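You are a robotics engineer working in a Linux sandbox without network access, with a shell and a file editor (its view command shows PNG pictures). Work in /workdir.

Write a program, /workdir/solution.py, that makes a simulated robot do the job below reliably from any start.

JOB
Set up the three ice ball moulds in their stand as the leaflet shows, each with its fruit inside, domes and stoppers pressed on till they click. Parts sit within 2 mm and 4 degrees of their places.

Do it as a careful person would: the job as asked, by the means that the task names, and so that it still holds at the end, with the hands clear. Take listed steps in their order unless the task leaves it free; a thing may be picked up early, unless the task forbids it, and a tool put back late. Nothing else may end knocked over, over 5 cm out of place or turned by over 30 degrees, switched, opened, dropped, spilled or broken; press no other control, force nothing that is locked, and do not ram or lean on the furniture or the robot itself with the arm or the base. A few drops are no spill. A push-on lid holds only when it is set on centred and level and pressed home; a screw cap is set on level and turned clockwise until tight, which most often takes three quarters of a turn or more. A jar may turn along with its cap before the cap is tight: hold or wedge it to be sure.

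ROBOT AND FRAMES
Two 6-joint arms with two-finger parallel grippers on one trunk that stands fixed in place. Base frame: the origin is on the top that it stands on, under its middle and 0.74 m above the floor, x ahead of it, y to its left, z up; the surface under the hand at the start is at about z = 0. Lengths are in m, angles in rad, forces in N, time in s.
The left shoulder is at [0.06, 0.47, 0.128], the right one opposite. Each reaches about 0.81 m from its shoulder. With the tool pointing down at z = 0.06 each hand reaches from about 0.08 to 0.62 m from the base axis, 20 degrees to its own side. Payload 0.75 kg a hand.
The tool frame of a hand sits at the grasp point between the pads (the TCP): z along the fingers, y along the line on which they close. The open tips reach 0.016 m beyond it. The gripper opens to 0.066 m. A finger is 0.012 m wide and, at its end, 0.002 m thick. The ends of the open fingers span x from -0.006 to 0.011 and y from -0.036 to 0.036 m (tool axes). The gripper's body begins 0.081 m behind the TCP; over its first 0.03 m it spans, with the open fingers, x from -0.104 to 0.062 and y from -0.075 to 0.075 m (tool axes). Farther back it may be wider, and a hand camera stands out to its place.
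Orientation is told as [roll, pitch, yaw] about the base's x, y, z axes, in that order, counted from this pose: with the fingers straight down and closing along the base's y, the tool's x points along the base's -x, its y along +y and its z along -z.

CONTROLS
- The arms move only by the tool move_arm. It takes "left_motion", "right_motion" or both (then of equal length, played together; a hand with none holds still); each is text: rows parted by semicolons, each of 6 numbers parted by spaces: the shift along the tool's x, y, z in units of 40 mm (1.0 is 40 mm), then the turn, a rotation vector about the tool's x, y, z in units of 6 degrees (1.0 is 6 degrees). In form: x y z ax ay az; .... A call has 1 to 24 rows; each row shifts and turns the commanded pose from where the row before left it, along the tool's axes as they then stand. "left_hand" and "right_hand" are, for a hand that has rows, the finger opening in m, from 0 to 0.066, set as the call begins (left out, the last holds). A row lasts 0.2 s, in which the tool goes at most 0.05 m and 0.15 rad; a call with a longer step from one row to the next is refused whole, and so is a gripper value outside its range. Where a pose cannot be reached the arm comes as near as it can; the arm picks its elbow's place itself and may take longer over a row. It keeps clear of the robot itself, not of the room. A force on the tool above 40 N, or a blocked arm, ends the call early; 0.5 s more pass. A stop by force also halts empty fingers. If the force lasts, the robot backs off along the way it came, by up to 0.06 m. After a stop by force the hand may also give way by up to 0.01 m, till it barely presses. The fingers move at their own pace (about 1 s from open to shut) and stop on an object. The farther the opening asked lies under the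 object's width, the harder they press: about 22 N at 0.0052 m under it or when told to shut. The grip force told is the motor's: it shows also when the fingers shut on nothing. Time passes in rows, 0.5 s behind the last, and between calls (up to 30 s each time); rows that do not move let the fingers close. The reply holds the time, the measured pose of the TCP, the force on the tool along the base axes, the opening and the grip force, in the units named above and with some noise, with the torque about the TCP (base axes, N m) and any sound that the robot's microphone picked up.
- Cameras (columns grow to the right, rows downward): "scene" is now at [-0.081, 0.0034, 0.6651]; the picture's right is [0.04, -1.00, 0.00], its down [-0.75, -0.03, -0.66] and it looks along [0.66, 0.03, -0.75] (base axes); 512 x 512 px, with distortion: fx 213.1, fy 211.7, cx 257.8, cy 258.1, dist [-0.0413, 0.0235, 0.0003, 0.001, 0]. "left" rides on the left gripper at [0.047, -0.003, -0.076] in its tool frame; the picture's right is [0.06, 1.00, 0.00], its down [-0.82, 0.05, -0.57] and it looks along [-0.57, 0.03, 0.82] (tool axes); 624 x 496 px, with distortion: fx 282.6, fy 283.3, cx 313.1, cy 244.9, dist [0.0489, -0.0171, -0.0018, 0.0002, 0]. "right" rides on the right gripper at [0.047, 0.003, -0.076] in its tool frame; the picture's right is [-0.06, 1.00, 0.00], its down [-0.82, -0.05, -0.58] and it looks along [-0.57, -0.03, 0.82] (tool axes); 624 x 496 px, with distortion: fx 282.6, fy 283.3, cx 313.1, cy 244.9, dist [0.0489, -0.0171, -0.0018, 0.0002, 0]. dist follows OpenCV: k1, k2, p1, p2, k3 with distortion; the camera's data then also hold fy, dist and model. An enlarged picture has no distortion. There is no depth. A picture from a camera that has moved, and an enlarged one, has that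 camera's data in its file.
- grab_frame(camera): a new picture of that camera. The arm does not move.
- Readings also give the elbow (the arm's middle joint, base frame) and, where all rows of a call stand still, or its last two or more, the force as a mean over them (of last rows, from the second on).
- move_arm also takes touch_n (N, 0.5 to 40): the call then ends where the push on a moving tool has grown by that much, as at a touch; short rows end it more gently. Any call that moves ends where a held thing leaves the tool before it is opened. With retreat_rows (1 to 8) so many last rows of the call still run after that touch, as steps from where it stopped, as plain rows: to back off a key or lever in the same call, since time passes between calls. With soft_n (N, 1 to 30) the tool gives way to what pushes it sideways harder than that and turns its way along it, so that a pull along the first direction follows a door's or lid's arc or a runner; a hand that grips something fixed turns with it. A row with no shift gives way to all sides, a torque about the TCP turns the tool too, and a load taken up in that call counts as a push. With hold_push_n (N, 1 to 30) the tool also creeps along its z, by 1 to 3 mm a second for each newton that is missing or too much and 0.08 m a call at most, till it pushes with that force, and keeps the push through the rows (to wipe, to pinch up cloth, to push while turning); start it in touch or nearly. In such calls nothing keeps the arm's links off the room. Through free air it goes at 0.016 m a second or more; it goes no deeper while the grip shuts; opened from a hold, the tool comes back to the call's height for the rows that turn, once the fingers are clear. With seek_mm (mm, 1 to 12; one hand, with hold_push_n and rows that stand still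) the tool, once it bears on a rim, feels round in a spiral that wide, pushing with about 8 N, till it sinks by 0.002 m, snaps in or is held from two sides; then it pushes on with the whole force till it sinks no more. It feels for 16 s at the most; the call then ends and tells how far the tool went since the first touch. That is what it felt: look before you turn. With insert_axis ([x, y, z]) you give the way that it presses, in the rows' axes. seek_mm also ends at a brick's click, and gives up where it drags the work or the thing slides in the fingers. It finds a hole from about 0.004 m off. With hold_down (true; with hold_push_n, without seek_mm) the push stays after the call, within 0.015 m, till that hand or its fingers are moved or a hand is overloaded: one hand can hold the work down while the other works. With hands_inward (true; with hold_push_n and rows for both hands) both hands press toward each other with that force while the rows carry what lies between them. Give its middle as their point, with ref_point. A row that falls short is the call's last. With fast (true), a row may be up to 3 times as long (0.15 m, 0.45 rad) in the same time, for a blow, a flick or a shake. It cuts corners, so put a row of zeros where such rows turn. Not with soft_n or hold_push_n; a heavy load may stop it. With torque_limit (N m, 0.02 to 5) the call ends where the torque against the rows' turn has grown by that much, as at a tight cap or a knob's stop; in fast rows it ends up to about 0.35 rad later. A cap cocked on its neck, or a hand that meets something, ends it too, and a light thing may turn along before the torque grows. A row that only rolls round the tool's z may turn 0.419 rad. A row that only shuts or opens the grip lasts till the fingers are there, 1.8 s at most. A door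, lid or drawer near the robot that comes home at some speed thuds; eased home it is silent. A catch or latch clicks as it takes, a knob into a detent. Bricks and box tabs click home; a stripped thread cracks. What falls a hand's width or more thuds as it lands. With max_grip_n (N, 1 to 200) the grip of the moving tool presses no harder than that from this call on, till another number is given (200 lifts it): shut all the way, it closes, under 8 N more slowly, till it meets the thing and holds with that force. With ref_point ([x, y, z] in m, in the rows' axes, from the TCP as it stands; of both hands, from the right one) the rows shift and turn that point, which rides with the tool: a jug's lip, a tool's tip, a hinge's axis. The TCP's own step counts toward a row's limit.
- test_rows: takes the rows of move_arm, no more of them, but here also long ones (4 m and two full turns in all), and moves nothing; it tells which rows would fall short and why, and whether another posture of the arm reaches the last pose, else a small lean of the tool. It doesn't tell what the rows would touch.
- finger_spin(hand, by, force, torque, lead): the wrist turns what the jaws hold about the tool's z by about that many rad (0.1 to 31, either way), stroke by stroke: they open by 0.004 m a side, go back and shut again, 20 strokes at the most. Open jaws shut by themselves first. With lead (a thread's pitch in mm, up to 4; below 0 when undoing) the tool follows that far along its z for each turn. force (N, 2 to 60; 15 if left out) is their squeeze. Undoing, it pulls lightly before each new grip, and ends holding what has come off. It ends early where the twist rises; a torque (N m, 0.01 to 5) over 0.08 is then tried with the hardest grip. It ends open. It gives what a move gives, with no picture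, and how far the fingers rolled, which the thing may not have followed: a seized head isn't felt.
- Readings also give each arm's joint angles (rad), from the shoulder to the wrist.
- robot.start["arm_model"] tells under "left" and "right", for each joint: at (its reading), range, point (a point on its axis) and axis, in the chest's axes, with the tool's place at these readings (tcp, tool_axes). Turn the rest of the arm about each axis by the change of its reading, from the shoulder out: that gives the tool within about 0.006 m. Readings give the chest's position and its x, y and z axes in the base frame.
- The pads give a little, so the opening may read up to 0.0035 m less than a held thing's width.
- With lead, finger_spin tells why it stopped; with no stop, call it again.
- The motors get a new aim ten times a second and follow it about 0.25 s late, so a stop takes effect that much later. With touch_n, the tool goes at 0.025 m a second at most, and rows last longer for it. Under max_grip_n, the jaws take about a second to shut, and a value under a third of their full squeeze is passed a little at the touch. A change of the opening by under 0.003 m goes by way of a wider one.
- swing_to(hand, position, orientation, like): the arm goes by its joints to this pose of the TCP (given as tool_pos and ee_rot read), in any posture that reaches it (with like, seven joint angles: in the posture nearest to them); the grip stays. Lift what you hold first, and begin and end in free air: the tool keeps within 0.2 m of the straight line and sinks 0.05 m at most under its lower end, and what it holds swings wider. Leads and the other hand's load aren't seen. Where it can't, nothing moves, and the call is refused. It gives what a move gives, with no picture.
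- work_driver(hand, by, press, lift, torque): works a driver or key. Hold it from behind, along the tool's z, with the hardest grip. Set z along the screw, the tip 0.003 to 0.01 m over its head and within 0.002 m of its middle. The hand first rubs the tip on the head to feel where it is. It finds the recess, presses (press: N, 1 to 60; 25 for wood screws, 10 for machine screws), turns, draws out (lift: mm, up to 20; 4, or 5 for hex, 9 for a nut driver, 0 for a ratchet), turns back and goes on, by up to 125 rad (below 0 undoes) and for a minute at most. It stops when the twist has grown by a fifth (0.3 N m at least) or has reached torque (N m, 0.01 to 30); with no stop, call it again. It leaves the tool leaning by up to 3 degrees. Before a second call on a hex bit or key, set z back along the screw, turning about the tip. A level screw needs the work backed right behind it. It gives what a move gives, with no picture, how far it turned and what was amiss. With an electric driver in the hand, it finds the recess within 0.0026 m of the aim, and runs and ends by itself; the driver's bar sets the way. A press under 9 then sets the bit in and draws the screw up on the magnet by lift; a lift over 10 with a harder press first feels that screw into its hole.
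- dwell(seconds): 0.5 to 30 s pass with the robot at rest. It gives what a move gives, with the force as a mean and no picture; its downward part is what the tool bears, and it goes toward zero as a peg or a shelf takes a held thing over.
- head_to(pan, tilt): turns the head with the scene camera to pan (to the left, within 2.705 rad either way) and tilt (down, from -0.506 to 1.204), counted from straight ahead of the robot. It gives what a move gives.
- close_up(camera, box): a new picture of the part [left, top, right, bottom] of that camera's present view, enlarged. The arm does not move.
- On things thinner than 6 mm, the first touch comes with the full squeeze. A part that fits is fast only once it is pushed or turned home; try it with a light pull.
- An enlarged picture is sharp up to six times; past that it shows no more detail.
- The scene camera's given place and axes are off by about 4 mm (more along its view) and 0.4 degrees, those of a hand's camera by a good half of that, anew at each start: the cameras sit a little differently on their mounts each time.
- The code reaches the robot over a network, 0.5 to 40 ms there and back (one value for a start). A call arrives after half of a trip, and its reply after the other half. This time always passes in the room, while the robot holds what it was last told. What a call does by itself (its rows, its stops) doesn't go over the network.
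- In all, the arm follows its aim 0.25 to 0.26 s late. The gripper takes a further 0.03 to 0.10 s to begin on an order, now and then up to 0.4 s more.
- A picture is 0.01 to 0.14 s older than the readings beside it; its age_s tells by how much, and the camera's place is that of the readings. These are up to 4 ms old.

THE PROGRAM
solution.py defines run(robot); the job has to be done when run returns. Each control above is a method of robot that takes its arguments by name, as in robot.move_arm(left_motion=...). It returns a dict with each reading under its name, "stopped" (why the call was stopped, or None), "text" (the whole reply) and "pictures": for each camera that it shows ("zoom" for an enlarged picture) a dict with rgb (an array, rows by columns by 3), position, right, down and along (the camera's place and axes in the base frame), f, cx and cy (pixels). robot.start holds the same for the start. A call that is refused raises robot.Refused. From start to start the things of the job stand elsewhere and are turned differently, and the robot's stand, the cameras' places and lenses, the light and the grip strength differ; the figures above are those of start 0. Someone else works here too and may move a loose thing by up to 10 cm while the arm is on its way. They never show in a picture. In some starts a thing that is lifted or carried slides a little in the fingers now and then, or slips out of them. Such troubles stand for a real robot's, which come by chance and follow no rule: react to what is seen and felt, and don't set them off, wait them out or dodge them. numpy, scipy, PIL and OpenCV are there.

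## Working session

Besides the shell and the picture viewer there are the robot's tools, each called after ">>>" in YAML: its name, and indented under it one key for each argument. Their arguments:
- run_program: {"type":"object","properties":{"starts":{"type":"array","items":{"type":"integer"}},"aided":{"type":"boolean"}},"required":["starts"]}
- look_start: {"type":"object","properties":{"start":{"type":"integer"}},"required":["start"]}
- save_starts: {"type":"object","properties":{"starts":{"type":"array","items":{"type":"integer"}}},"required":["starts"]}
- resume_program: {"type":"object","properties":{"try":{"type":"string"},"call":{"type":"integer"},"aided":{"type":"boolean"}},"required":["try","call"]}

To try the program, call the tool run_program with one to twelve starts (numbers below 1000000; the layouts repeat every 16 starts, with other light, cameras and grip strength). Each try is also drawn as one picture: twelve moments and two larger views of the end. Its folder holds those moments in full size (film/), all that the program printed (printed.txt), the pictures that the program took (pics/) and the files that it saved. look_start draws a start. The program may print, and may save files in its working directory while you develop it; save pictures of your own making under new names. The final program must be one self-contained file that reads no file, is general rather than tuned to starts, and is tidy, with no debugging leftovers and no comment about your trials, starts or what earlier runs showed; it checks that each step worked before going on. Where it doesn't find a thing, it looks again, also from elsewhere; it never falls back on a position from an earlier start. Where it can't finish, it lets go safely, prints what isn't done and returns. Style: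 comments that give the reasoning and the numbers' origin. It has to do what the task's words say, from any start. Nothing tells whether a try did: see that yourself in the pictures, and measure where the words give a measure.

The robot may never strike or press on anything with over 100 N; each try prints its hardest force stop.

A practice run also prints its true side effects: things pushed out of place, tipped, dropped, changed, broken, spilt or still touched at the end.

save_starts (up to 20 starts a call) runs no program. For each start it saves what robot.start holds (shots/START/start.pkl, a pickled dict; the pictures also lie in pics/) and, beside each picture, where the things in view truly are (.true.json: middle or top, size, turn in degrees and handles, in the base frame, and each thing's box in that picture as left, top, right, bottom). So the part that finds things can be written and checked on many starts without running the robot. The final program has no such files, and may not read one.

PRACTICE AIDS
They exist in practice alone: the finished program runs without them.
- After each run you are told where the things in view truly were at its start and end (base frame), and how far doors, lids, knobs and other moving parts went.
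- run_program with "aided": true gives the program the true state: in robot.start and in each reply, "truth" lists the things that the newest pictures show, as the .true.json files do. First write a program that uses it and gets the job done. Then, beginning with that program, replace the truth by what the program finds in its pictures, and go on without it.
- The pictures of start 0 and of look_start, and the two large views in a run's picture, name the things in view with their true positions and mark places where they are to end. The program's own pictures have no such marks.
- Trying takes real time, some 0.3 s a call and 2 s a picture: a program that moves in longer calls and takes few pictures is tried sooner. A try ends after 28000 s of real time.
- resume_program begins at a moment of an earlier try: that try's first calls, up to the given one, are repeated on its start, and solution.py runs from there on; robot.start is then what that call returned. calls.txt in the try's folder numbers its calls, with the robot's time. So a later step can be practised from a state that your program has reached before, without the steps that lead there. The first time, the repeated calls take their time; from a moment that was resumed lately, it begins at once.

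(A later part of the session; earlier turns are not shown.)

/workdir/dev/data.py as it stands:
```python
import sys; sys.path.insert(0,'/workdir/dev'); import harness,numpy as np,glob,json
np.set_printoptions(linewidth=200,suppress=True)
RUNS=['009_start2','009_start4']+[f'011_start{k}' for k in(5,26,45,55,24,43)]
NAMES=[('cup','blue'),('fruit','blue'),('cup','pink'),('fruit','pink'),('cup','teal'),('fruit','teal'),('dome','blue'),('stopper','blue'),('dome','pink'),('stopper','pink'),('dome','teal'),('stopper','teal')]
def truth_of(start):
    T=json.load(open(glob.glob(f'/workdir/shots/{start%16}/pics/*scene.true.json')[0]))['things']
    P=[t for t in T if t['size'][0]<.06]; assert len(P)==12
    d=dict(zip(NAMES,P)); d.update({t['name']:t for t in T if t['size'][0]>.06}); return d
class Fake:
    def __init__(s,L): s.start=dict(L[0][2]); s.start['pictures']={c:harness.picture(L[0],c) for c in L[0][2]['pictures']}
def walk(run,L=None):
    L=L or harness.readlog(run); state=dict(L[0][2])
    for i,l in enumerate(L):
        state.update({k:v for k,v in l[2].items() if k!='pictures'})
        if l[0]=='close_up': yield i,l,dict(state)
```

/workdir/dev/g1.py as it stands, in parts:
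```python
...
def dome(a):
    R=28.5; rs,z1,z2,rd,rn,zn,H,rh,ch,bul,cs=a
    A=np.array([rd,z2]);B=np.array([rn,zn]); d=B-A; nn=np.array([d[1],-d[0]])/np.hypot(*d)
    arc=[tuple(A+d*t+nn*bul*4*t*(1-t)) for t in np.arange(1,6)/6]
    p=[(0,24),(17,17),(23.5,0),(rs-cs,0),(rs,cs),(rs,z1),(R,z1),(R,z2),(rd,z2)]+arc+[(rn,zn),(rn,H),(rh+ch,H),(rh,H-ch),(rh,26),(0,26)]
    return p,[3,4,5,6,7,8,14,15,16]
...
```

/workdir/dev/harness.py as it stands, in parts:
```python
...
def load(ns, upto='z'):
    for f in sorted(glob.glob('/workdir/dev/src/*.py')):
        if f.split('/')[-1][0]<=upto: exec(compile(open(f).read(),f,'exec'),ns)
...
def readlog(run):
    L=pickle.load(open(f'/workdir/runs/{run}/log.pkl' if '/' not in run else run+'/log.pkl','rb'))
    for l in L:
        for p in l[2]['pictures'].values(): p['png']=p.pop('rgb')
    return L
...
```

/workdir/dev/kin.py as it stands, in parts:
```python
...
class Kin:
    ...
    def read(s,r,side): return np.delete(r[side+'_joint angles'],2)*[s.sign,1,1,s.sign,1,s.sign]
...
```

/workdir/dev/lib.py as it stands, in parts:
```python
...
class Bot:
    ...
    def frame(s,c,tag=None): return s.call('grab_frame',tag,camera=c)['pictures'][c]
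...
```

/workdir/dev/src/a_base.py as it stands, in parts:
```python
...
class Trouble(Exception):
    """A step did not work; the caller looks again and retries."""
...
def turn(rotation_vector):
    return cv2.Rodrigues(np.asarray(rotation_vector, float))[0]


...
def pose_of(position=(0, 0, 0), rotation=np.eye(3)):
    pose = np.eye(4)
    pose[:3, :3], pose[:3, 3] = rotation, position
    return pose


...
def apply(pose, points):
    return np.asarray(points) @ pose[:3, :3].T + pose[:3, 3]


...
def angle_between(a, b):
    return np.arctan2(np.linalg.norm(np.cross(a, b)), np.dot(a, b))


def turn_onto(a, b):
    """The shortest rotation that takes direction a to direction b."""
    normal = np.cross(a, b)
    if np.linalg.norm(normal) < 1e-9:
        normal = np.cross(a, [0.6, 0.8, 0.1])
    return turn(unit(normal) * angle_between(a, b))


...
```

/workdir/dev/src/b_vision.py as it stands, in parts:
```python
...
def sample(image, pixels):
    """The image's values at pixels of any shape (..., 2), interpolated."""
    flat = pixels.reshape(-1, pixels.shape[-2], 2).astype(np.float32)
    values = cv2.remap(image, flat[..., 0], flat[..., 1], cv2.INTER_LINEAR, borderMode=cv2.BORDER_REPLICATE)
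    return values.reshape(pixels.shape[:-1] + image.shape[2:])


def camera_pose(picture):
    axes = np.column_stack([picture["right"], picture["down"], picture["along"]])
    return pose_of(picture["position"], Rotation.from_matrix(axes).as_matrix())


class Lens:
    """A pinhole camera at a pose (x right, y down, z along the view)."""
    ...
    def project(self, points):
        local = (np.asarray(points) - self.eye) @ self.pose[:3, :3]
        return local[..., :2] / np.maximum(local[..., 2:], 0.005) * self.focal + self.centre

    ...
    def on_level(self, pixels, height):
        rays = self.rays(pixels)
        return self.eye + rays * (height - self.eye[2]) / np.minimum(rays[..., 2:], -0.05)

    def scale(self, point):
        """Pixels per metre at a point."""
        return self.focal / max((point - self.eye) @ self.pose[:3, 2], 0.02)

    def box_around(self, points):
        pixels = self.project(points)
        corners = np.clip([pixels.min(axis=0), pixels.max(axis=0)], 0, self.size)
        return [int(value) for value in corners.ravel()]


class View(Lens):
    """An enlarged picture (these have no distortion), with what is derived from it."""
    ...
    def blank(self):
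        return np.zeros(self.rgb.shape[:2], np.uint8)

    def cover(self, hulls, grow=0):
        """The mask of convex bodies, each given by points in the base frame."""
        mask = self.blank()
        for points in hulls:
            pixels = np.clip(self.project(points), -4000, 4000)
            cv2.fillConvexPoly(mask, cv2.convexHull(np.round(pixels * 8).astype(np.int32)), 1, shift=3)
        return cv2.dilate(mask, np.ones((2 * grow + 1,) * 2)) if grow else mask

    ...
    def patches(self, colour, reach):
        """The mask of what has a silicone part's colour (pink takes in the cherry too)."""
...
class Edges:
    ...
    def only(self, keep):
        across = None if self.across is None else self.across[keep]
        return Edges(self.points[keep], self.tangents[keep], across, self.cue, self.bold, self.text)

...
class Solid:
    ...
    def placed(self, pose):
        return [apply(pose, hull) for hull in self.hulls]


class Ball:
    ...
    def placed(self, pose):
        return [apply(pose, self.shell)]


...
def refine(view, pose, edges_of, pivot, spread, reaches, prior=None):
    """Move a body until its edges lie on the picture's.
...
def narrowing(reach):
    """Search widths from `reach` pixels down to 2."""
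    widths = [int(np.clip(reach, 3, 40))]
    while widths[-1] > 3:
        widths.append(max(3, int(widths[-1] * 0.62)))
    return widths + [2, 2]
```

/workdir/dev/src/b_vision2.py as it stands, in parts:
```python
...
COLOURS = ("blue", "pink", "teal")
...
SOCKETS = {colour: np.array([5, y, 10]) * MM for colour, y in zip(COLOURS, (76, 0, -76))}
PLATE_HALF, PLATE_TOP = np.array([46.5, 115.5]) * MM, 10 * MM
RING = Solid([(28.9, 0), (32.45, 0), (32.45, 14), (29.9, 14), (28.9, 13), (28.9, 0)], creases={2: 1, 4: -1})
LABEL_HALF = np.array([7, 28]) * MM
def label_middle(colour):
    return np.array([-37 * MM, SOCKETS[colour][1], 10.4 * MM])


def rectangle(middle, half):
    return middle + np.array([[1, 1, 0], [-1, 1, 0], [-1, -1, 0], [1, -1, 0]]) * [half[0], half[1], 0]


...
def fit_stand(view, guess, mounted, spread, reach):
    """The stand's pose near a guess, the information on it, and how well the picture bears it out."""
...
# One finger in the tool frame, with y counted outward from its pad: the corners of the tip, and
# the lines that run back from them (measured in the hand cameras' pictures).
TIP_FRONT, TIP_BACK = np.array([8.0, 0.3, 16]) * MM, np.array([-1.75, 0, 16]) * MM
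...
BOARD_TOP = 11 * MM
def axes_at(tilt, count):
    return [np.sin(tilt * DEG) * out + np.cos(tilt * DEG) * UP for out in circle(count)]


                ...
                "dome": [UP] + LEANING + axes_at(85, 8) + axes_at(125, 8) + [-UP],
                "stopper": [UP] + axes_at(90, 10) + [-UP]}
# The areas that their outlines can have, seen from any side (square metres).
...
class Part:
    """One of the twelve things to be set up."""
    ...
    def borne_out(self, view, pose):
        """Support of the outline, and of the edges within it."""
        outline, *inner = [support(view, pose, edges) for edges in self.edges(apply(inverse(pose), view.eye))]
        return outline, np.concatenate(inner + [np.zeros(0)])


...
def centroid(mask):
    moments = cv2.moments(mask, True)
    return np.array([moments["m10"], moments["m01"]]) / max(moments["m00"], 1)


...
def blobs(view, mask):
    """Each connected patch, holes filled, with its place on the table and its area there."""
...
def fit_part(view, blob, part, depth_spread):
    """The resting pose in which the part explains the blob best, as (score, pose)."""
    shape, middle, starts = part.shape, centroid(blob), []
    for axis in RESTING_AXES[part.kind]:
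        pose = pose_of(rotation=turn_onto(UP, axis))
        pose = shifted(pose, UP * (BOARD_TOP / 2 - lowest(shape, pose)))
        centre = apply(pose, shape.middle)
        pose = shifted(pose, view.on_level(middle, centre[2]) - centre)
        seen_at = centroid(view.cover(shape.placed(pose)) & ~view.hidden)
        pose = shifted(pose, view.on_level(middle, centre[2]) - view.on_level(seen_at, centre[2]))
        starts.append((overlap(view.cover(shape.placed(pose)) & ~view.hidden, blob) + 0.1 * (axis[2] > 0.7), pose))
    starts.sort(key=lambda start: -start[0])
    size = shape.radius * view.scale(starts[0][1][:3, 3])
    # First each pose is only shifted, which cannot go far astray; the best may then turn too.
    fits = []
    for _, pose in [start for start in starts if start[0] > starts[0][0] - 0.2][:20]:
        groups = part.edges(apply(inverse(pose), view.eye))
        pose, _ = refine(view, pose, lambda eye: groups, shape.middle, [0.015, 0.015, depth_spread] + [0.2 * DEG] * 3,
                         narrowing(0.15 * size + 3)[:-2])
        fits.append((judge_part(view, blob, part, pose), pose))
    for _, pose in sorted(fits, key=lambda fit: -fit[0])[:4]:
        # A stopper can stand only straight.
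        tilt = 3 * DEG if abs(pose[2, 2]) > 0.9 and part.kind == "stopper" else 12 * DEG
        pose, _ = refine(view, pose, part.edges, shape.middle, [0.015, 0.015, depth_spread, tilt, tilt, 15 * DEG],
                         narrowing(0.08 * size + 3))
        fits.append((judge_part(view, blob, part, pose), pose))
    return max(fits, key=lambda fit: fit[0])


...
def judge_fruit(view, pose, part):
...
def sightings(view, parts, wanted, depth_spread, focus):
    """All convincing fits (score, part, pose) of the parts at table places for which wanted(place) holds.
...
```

```bash
cd /workdir/dev; python3 - <<'E'
s=open('src/b_vision2.py').read()
s=s.replace('"stopper": [UP] + axes_at(90, 10) + [-UP]}','"stopper": [UP] + axes_at(90, 18) + [-UP]}')
s=s.replace('''narrowing(0.08 * size + 3))
''','''[int(0.1 * size) + 4] + narrowing(0.1 * size + 3))
''')
open('src/b_vision2.py','w').write(s)
E
cat > src/d_bench.py <<'E'


# ---------------------------------------------------------------- what lies on the bench

# A part's place when it is home, above its socket's floor: the bowl's bottom is 4 mm thick, the
# dome's 7 mm skirt enters the 36 mm cup, and the stopper's 8.8 mm plug enters the 41 mm dome.
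SEAT_HEIGHTS = {"cup": 0, "fruit": 4 * MM, "dome": 29 * MM, "stopper": 61.2 * MM}
TABLE_X, TABLE_Y = (0.0, 0.66), (-0.57, 0.60)        # the part of the table where things are looked for


class Relief:
    """A height map of the things on the table, for keeping the hands off them."""

    CELL = 2.5 * MM
    CORNER, SHAPE = np.array([-0.15, -0.7]), (360, 560)
    LEVELS = np.array([11.5, 21, 25, 30, 36, 42, 48, 56, 68, 82, 96, 130, 180, 230, 290]) * MM

    def __init__(self, heights=None):
        self.heights = np.zeros(self.SHAPE, np.float32) if heights is None else heights.copy()
        self.layers = None

    @classmethod
    def cells(cls, points):
        """Column and row in the map."""
        return ((np.asarray(points)[..., :2] - cls.CORNER) / cls.CELL)[..., ::-1]

    @classmethod
    def grid(cls, height):
        rows, columns = np.indices(cls.SHAPE)
        return np.dstack([cls.CORNER[0] + rows * cls.CELL, cls.CORNER[1] + columns * cls.CELL,
                          np.full(cls.SHAPE, height)])

    def add(self, hulls):
        for points in hulls:
            mask = np.zeros(self.SHAPE, np.uint8)
            cv2.fillConvexPoly(mask, cv2.convexHull(np.round(self.cells(points)).astype(np.int32)), 1)
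            self.heights = np.maximum(self.heights, mask * np.float32(points[:, 2].max()))
        self.layers = None

    def height_at(self, point):
        column, row = np.clip(np.round(self.cells(point)).astype(int), 0, np.array(self.SHAPE[::-1]) - 1)
        return self.heights[row, column]

    def clearance(self, points):
        """How far each point is from the nearest thing, the table apart; negative inside one."""
        if self.layers is None:
            self.layers = []
            for below, level in zip(np.r_[1 * MM, self.LEVELS], self.LEVELS):
                mask = (self.heights > below).astype(np.uint8)
                if (self.heights[mask > 0] <= level).any():
                    gap = cv2.distanceTransform(1 - mask, cv2.DIST_L2, 5) - cv2.distanceTransform(mask, cv2.DIST_L2, 5)
                    self.layers.append((level, gap * self.CELL))
        cells = self.cells(points)
        return np.min([np.maximum(sample(gap, cells), points[..., 2] - level) for level, gap in self.layers], axis=0)


def from_above(view, image, height):
    """An image of the view, laid out like the relief's map as if all were at that height."""
    pixels = view.project(Relief.grid(height)).astype(np.float32)
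    return cv2.remap(image, pixels[..., 0], pixels[..., 1], cv2.INTER_NEAREST)


def on_table(places):
    x, y = places[..., 0], places[..., 1]
    return (x > TABLE_X[0]) & (x < TABLE_X[1]) & (y > TABLE_Y[0]) & (y < TABLE_Y[1])


def outlines(mask, least_area):
    contours = cv2.findContours(mask.astype(np.uint8), cv2.RETR_EXTERNAL, cv2.CHAIN_APPROX_SIMPLE)[0]
    return [contour for contour in contours if cv2.contourArea(contour) > least_area]


def leaflet_mask(view, stand_mask):
    """The leaflet is the large white thing on the table; its drawings would pass for parts."""
    darkest, brightest = view.rgb.min(axis=2), view.rgb.max(axis=2)
    rows, columns = np.indices(darkest.shape)
    white = (darkest > 0.83 * brightest) & (darkest > 0.8 * np.median(brightest)) & (stand_mask == 0)
    places = view.on_level(np.dstack([columns, rows]), 0)
    white &= (np.abs(places[..., 1]) < 0.5) & (places[..., 0] > 0.15)
    white = cv2.morphologyEx(white.astype(np.uint8), cv2.MORPH_CLOSE, np.ones((5, 5)))
    mask = view.blank()
    for contour in outlines(cv2.morphologyEx(white, cv2.MORPH_OPEN, np.ones((7, 7))), 1200):
        cv2.fillConvexPoly(mask, cv2.convexHull(contour), 1)
    return mask


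def board_heights(views):
    """The boards are dark brown rectangles; the tan rings on them stand up to 21 mm high."""
    dark, tan = np.zeros(Relief.SHAPE, np.uint8), np.zeros(Relief.SHAPE, np.uint8)
    within = on_table(Relief.grid(0))
    for view in views:
        red, green, blue = np.moveaxis(from_above(view, view.rgb, BOARD_TOP), 2, 0)
        wooden = within & (red > 1.15 * green) & (green > 1.05 * blue) | within & (green > 1.25 * blue)
        wooden &= from_above(view, 1 - view.hidden, BOARD_TOP) > 0
        table = np.percentile(green[wooden], 60)
        dark |= wooden & (green < 0.64 * table)
        tan |= wooden & (green > 0.72 * table)
    heights = np.zeros(Relief.SHAPE, np.float32)
    solid = cv2.morphologyEx(cv2.morphologyEx(dark, cv2.MORPH_CLOSE, np.ones((3, 3))), cv2.MORPH_OPEN, np.ones((9, 9)))
    for contour in outlines(solid, 0.012 / Relief.CELL ** 2):
        cv2.fillConvexPoly(heights, np.round(cv2.boxPoints(cv2.minAreaRect(contour))).astype(np.int32), BOARD_TOP)
    inner = cv2.erode(heights, np.ones((11, 11))) > 0
    heights[cv2.morphologyEx(tan & inner, cv2.MORPH_CLOSE, np.ones((5, 5))) > 0] = 0.0205
    return heights


class Bench:
    """What is known of the stand, the parts and the rest of the table."""

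    def __init__(self, robot):
        self.robot = robot
        picture = robot.start["pictures"]["scene"]
        self.lens = Lens(picture, camera_pose(picture))
        self.parts = [Part(kind, colour) for kind in SEAT_HEIGHTS for colour in COLOURS]
        self.placed = []                  # the parts that are in the stand
        self.stand = None
        self.leaflet, self.boards = Relief(), Relief()

    @property
    def loose(self):
        return [part for part in self.parts if part not in self.placed]

    def seat(self, part):
        """The part's home, in the stand's frame."""
        return pose_of(SOCKETS[part.colour] + UP * SEAT_HEIGHTS[part.kind])

    def mounted(self):
        return [(part.shape, part.colour, self.seat(part)) for part in self.placed if part.kind != "fruit"]

    def stand_hulls(self):
        plate = np.vstack([rectangle(UP * height, PLATE_HALF) for height in (0, PLATE_TOP)])
        bodies = [(RING, None, pose_of(socket)) for socket in SOCKETS.values()] + self.mounted()
        return [apply(self.stand, plate)] + [hull for solid, _, pose in bodies for hull in solid.placed(self.stand @ pose)]

    def relief(self, without=None):
        relief = Relief(np.maximum(self.leaflet.heights, self.boards.heights))
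        relief.add(self.stand_hulls())
        for part in self.loose:
            if part.pose is not None and part is not without:
                relief.add(part.shape.placed(part.pose))
        return relief

    def conceal(self, view):
        """Hide what has the parts' colours but is not a loose part: the labels and the moulds so far."""
        labels = [apply(self.stand, rectangle(label_middle(colour), LABEL_HALF + 2.5 * MM)) for colour in COLOURS]
        view.hidden |= view.cover(labels)
        view.hidden |= view.cover([hull for solid, _, pose in self.mounted() for hull in solid.placed(self.stand @ pose)],
                                  int(2.5 * MM * view.scale(self.stand[:3, 3])) + 1)

    def may_lie_at(self, place):
        return on_table(place) and self.leaflet.height_at(place) == 0

    # -- the scene camera

    def scene_view(self, points):
        picture = self.robot.close_up(camera="scene", box=self.lens.box_around(points))["pictures"]["zoom"]
        return View(picture, self.lens.pose)

    def stand_guesses(self, view):
        """Where the stand was, then wherever two label-sized patches lie as two of its labels do."""
        if self.stand is not None:
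            yield self.stand
        spots = [(colour, view.on_level(centroid(blob), PLATE_TOP)) for colour in COLOURS
                 for blob, _, area in blobs(view, cv2.morphologyEx(view.patches(colour, 0), cv2.MORPH_CLOSE, np.ones((5, 5))))
                 if 350e-6 < area < 1100e-6]
        for (first, here), (second, there) in itertools.combinations(spots, 2):
            apart = label_middle(first) - label_middle(second)
            if first != second and abs(np.linalg.norm(here - there) - apart[1]) < 0.01:
                rotation = turn_onto(apart, here - there)
                yield pose_of((here - rotation @ label_middle(first)) * [1, 1, 0], rotation)

    def find_stand(self, views):
        for view in views:
            for guess in self.stand_guesses(view):
                pose, _, quality = fit_stand(view, guess, self.mounted(), [0.01, 0.01, 0.006, 0.01, 0.01, 0.1], 0.008)
                if quality > 0.45:
                    if self.stand is None:
                        # The stand is on the table, which corrects the camera's height.
                        self.lens.pose[2, 3] -= pose[2, 3]
                    self.stand = levelled(pose)
                    return
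        raise Trouble("the stand is not to be seen")

    def survey(self):
        """Look over the table in three strips; both hands have to be out of the way."""
        views = [self.scene_view(rectangle(np.array([0.3, y, 0]), (0.26, 0.21))) for y in (0.04, 0.33, -0.27)]
        self.find_stand(views)
        shadow = np.zeros(Relief.SHAPE, np.uint8)
        for view in views:
            leaflet = leaflet_mask(view, view.cover(self.stand_hulls(), 6))
            shadow |= from_above(view, leaflet, 0)
            view.hidden |= leaflet
            self.conceal(view)
        # The leaflet leans back from its foot at 56 degrees; take it for 65, and as 0.28 m high.
        behind = np.cumsum(np.maximum.accumulate(shadow, axis=0), axis=0) * Relief.CELL
        self.leaflet = Relief(np.minimum(behind * np.tan(65 * DEG), 0.28).astype(np.float32))
        missing = [part for part in self.loose if not self.still_there(views, part)]
        found = []
        for view in views:
            margin = 0.035 * view.scale(self.stand[:3, 3])

            def wanted(place):
                pixel = view.project(place)
                return self.may_lie_at(place) and (pixel > margin).all() and (pixel < view.size - margin).all()

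            found += sightings(view, missing, wanted, 0.004, self.stand[:3, 3])
        for part in self.adopt(found):
            self.hide(views, part)
        self.boards = Relief(board_heights(views))
        return views

    def hide(self, views, part, pose=None):
        for view in views:
            view.hidden |= view.cover(part.shape.placed(part.pose if pose is None else pose), 3)

    def still_there(self, views, part):
        if part.pose is None:
            return False
        view = min(views, key=lambda view: np.abs(view.project(part.middle) - view.size / 2).max())
        pose, _ = refine(view, part.pose, part.edges, part.shape.middle, [0.004, 0.004, 0.002] + [DEG] * 3, (6, 4, 3, 2))
        outline = part.borne_out(view, pose)[0]
        if len(outline) < 12 or outline.mean() < 0.7 or (part.kind == "fruit" and judge_fruit(view, pose, part) < 0.3):
            return False
        self.hide(views, part, pose)
        return True

    def adopt(self, found):
        """Take the best sighting of each part, and each spot for one part only."""
        taken = []
        for _, part, pose in sorted(found, key=lambda sighting: -sighting[0]):
            middle = apply(pose, part.shape.middle)
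            if part not in taken and all(np.linalg.norm((other.middle - middle)[:2]) > 0.016 for other in taken):
                part.pose = pose
                taken.append(part)
        return taken


def levelled(pose):
    """The same place and heading, flat on the table."""
    return pose_of(pose[:3, 3] * [1, 1, 0], turn_onto(pose[:3, 2], UP) @ pose[:3, :3])
E
cat > h7.py <<'E'
from data import *; harness.load(globals()); import pickle,time
ims=[]
runs=sys.argv[1:] or RUNS
for run in runs:
    L=harness.readlog(run); F=Fake(L); T=truth_of(int(run.split('start')[1])); P=[harness.picture(l) for i,l,st in walk(run,L) if l[1]['camera']=='scene'][:3]
    if run in RUNS: P=[P[1],P[0],P[2]]
    F.close_up=lambda it=itertools.cycle(P),**k:{'pictures':{'zoom':next(it)}}
    b=Bench(F); t0=time.time(); b.survey(); t1=time.time(); old=[p.pose for p in b.parts]; V=b.survey(); t2=time.time()
    off=b.stand[:3,3]-T['ice mould stand']['centre']; off[2]=0; e=[]
    for p,o in zip(b.parts,old):
        t=T[p.kind,p.colour]
        if p.pose is None: print('  MISSING',p.name); continue
        d=(p.middle-off-t['centre'])*1000; tilt=angle_between(p.pose[:3,2],UP)/DEG; e.append(d)
        if abs(d).max()>6 or (p.kind!='fruit' and abs(tilt-t['tilt'])>6) or o is not p.pose: print('  ',p.name,d.round(),round(tilt),t['tilt'],o is p.pose)
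    print(run,(off*1000).round(1),np.std(e,0).round(1),np.mean(e,0).round(1),round(t1-t0,1),round(t2-t1,1))
    h=b.relief().heights; im=cv2.applyColorMap(np.clip(np.sqrt(h/.1)*255,0,255).astype(np.uint8),cv2.COLORMAP_TURBO)
    for n in('fruit board','dome board','ice ball moulds leaflet'):
        t=T[n]; c=apply(pose_of(t['centre']+off,turn(UP*t['yaw']*DEG)),rectangle(np.zeros(3),np.array(t['size'])/2)); cv2.polylines(im,[np.round(Relief.cells(c)).astype(np.int32)],True,(255,255,255))
    ims.append(im[50:320,50:510][::-1,::-1])
while len(ims)%4: ims.append(ims[0]*0)
cv2.imwrite('/workdir/view/a.png',np.vstack([np.hstack(ims[i:i+4]) for i in range(0,len(ims),4)]))
E
time python3 h7.py
```

```text
   cherry [ 2.  3. -6.] 0 0 False
   melon ball [ 3.  4. -6.] 0 0 True
   blue stopper [ 5. -2. -8.] 0 0 True
009_start2 [ 0.7 10.2  0. ] [2.6 2.2 4. ] [ 0.3  0.8 -1.2] 4.8 0.5Traceback (most recent call last):
  File "/workdir/dev/h7.py", line 8, in <module>
    b=Bench(F); t0=time.time(); b.survey(); t1=time.time(); old=[p.pose for p in b.parts]; V=b.survey(); t2=time.time()
                                ~~~~~~~~^^
  File "/workdir/dev/src/d_bench.py", line 187, in survey
    self.find_stand(views)
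    ~~~~~~~~~~~~~~~^^^^^^^
  File "/workdir/dev/src/d_bench.py", line 182, in find_stand
    raise Trouble("the stand is not to be seen")
Trouble: the stand is not to be seen

real	0m5.740s
user	0m5.812s
sys	0m0.144s
```

View /workdir/view/a.png

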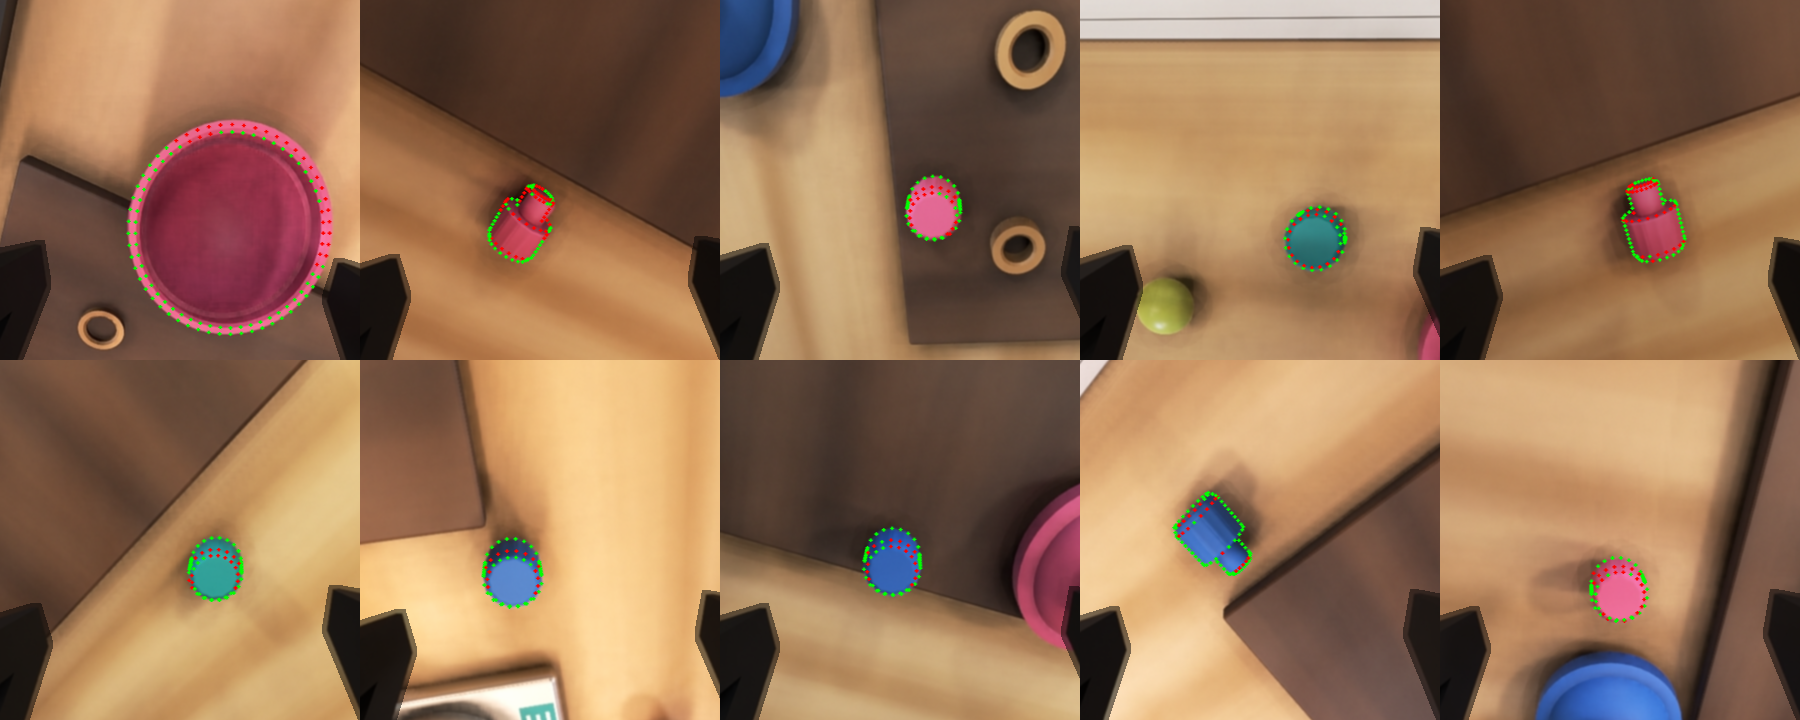

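```bash
cd /workdir; ls; ls dev dev/src runs; wc -l dev/src/*
```

```text
dev
pics
runs
shots
solution.py
start0
view
dev:
__pycache__
c1.py
cal1.pkl
cal2.pkl
cat.py
collect.py
data.py
f1.py
f2.py
f3.py
f4.py
g1.py
g2.py
g3.py
g4.py
geo.py
h1.py
h2.py
h3.py
h4.py
h5.py
h6.py
h7.py
harness.py
k1.py
kin.py
lib.py
mont.py
src

dev/src:
a_base.py
b_vision.py
b_vision2.py
c_arm.py
d_bench.py

runs:
002_start1
003_start0
004_start0
005_start5
005_start6
008_start0
009_start2
009_start4
010_start1
011_start24
011_start26
011_start43
011_start45
011_start5
011_start55
   83 dev/src/a_base.py
  320 dev/src/b_vision.py
  285 dev/src/b_vision2.py
  178 dev/src/c_arm.py
  240 dev/src/d_bench.py
 1106 total
```

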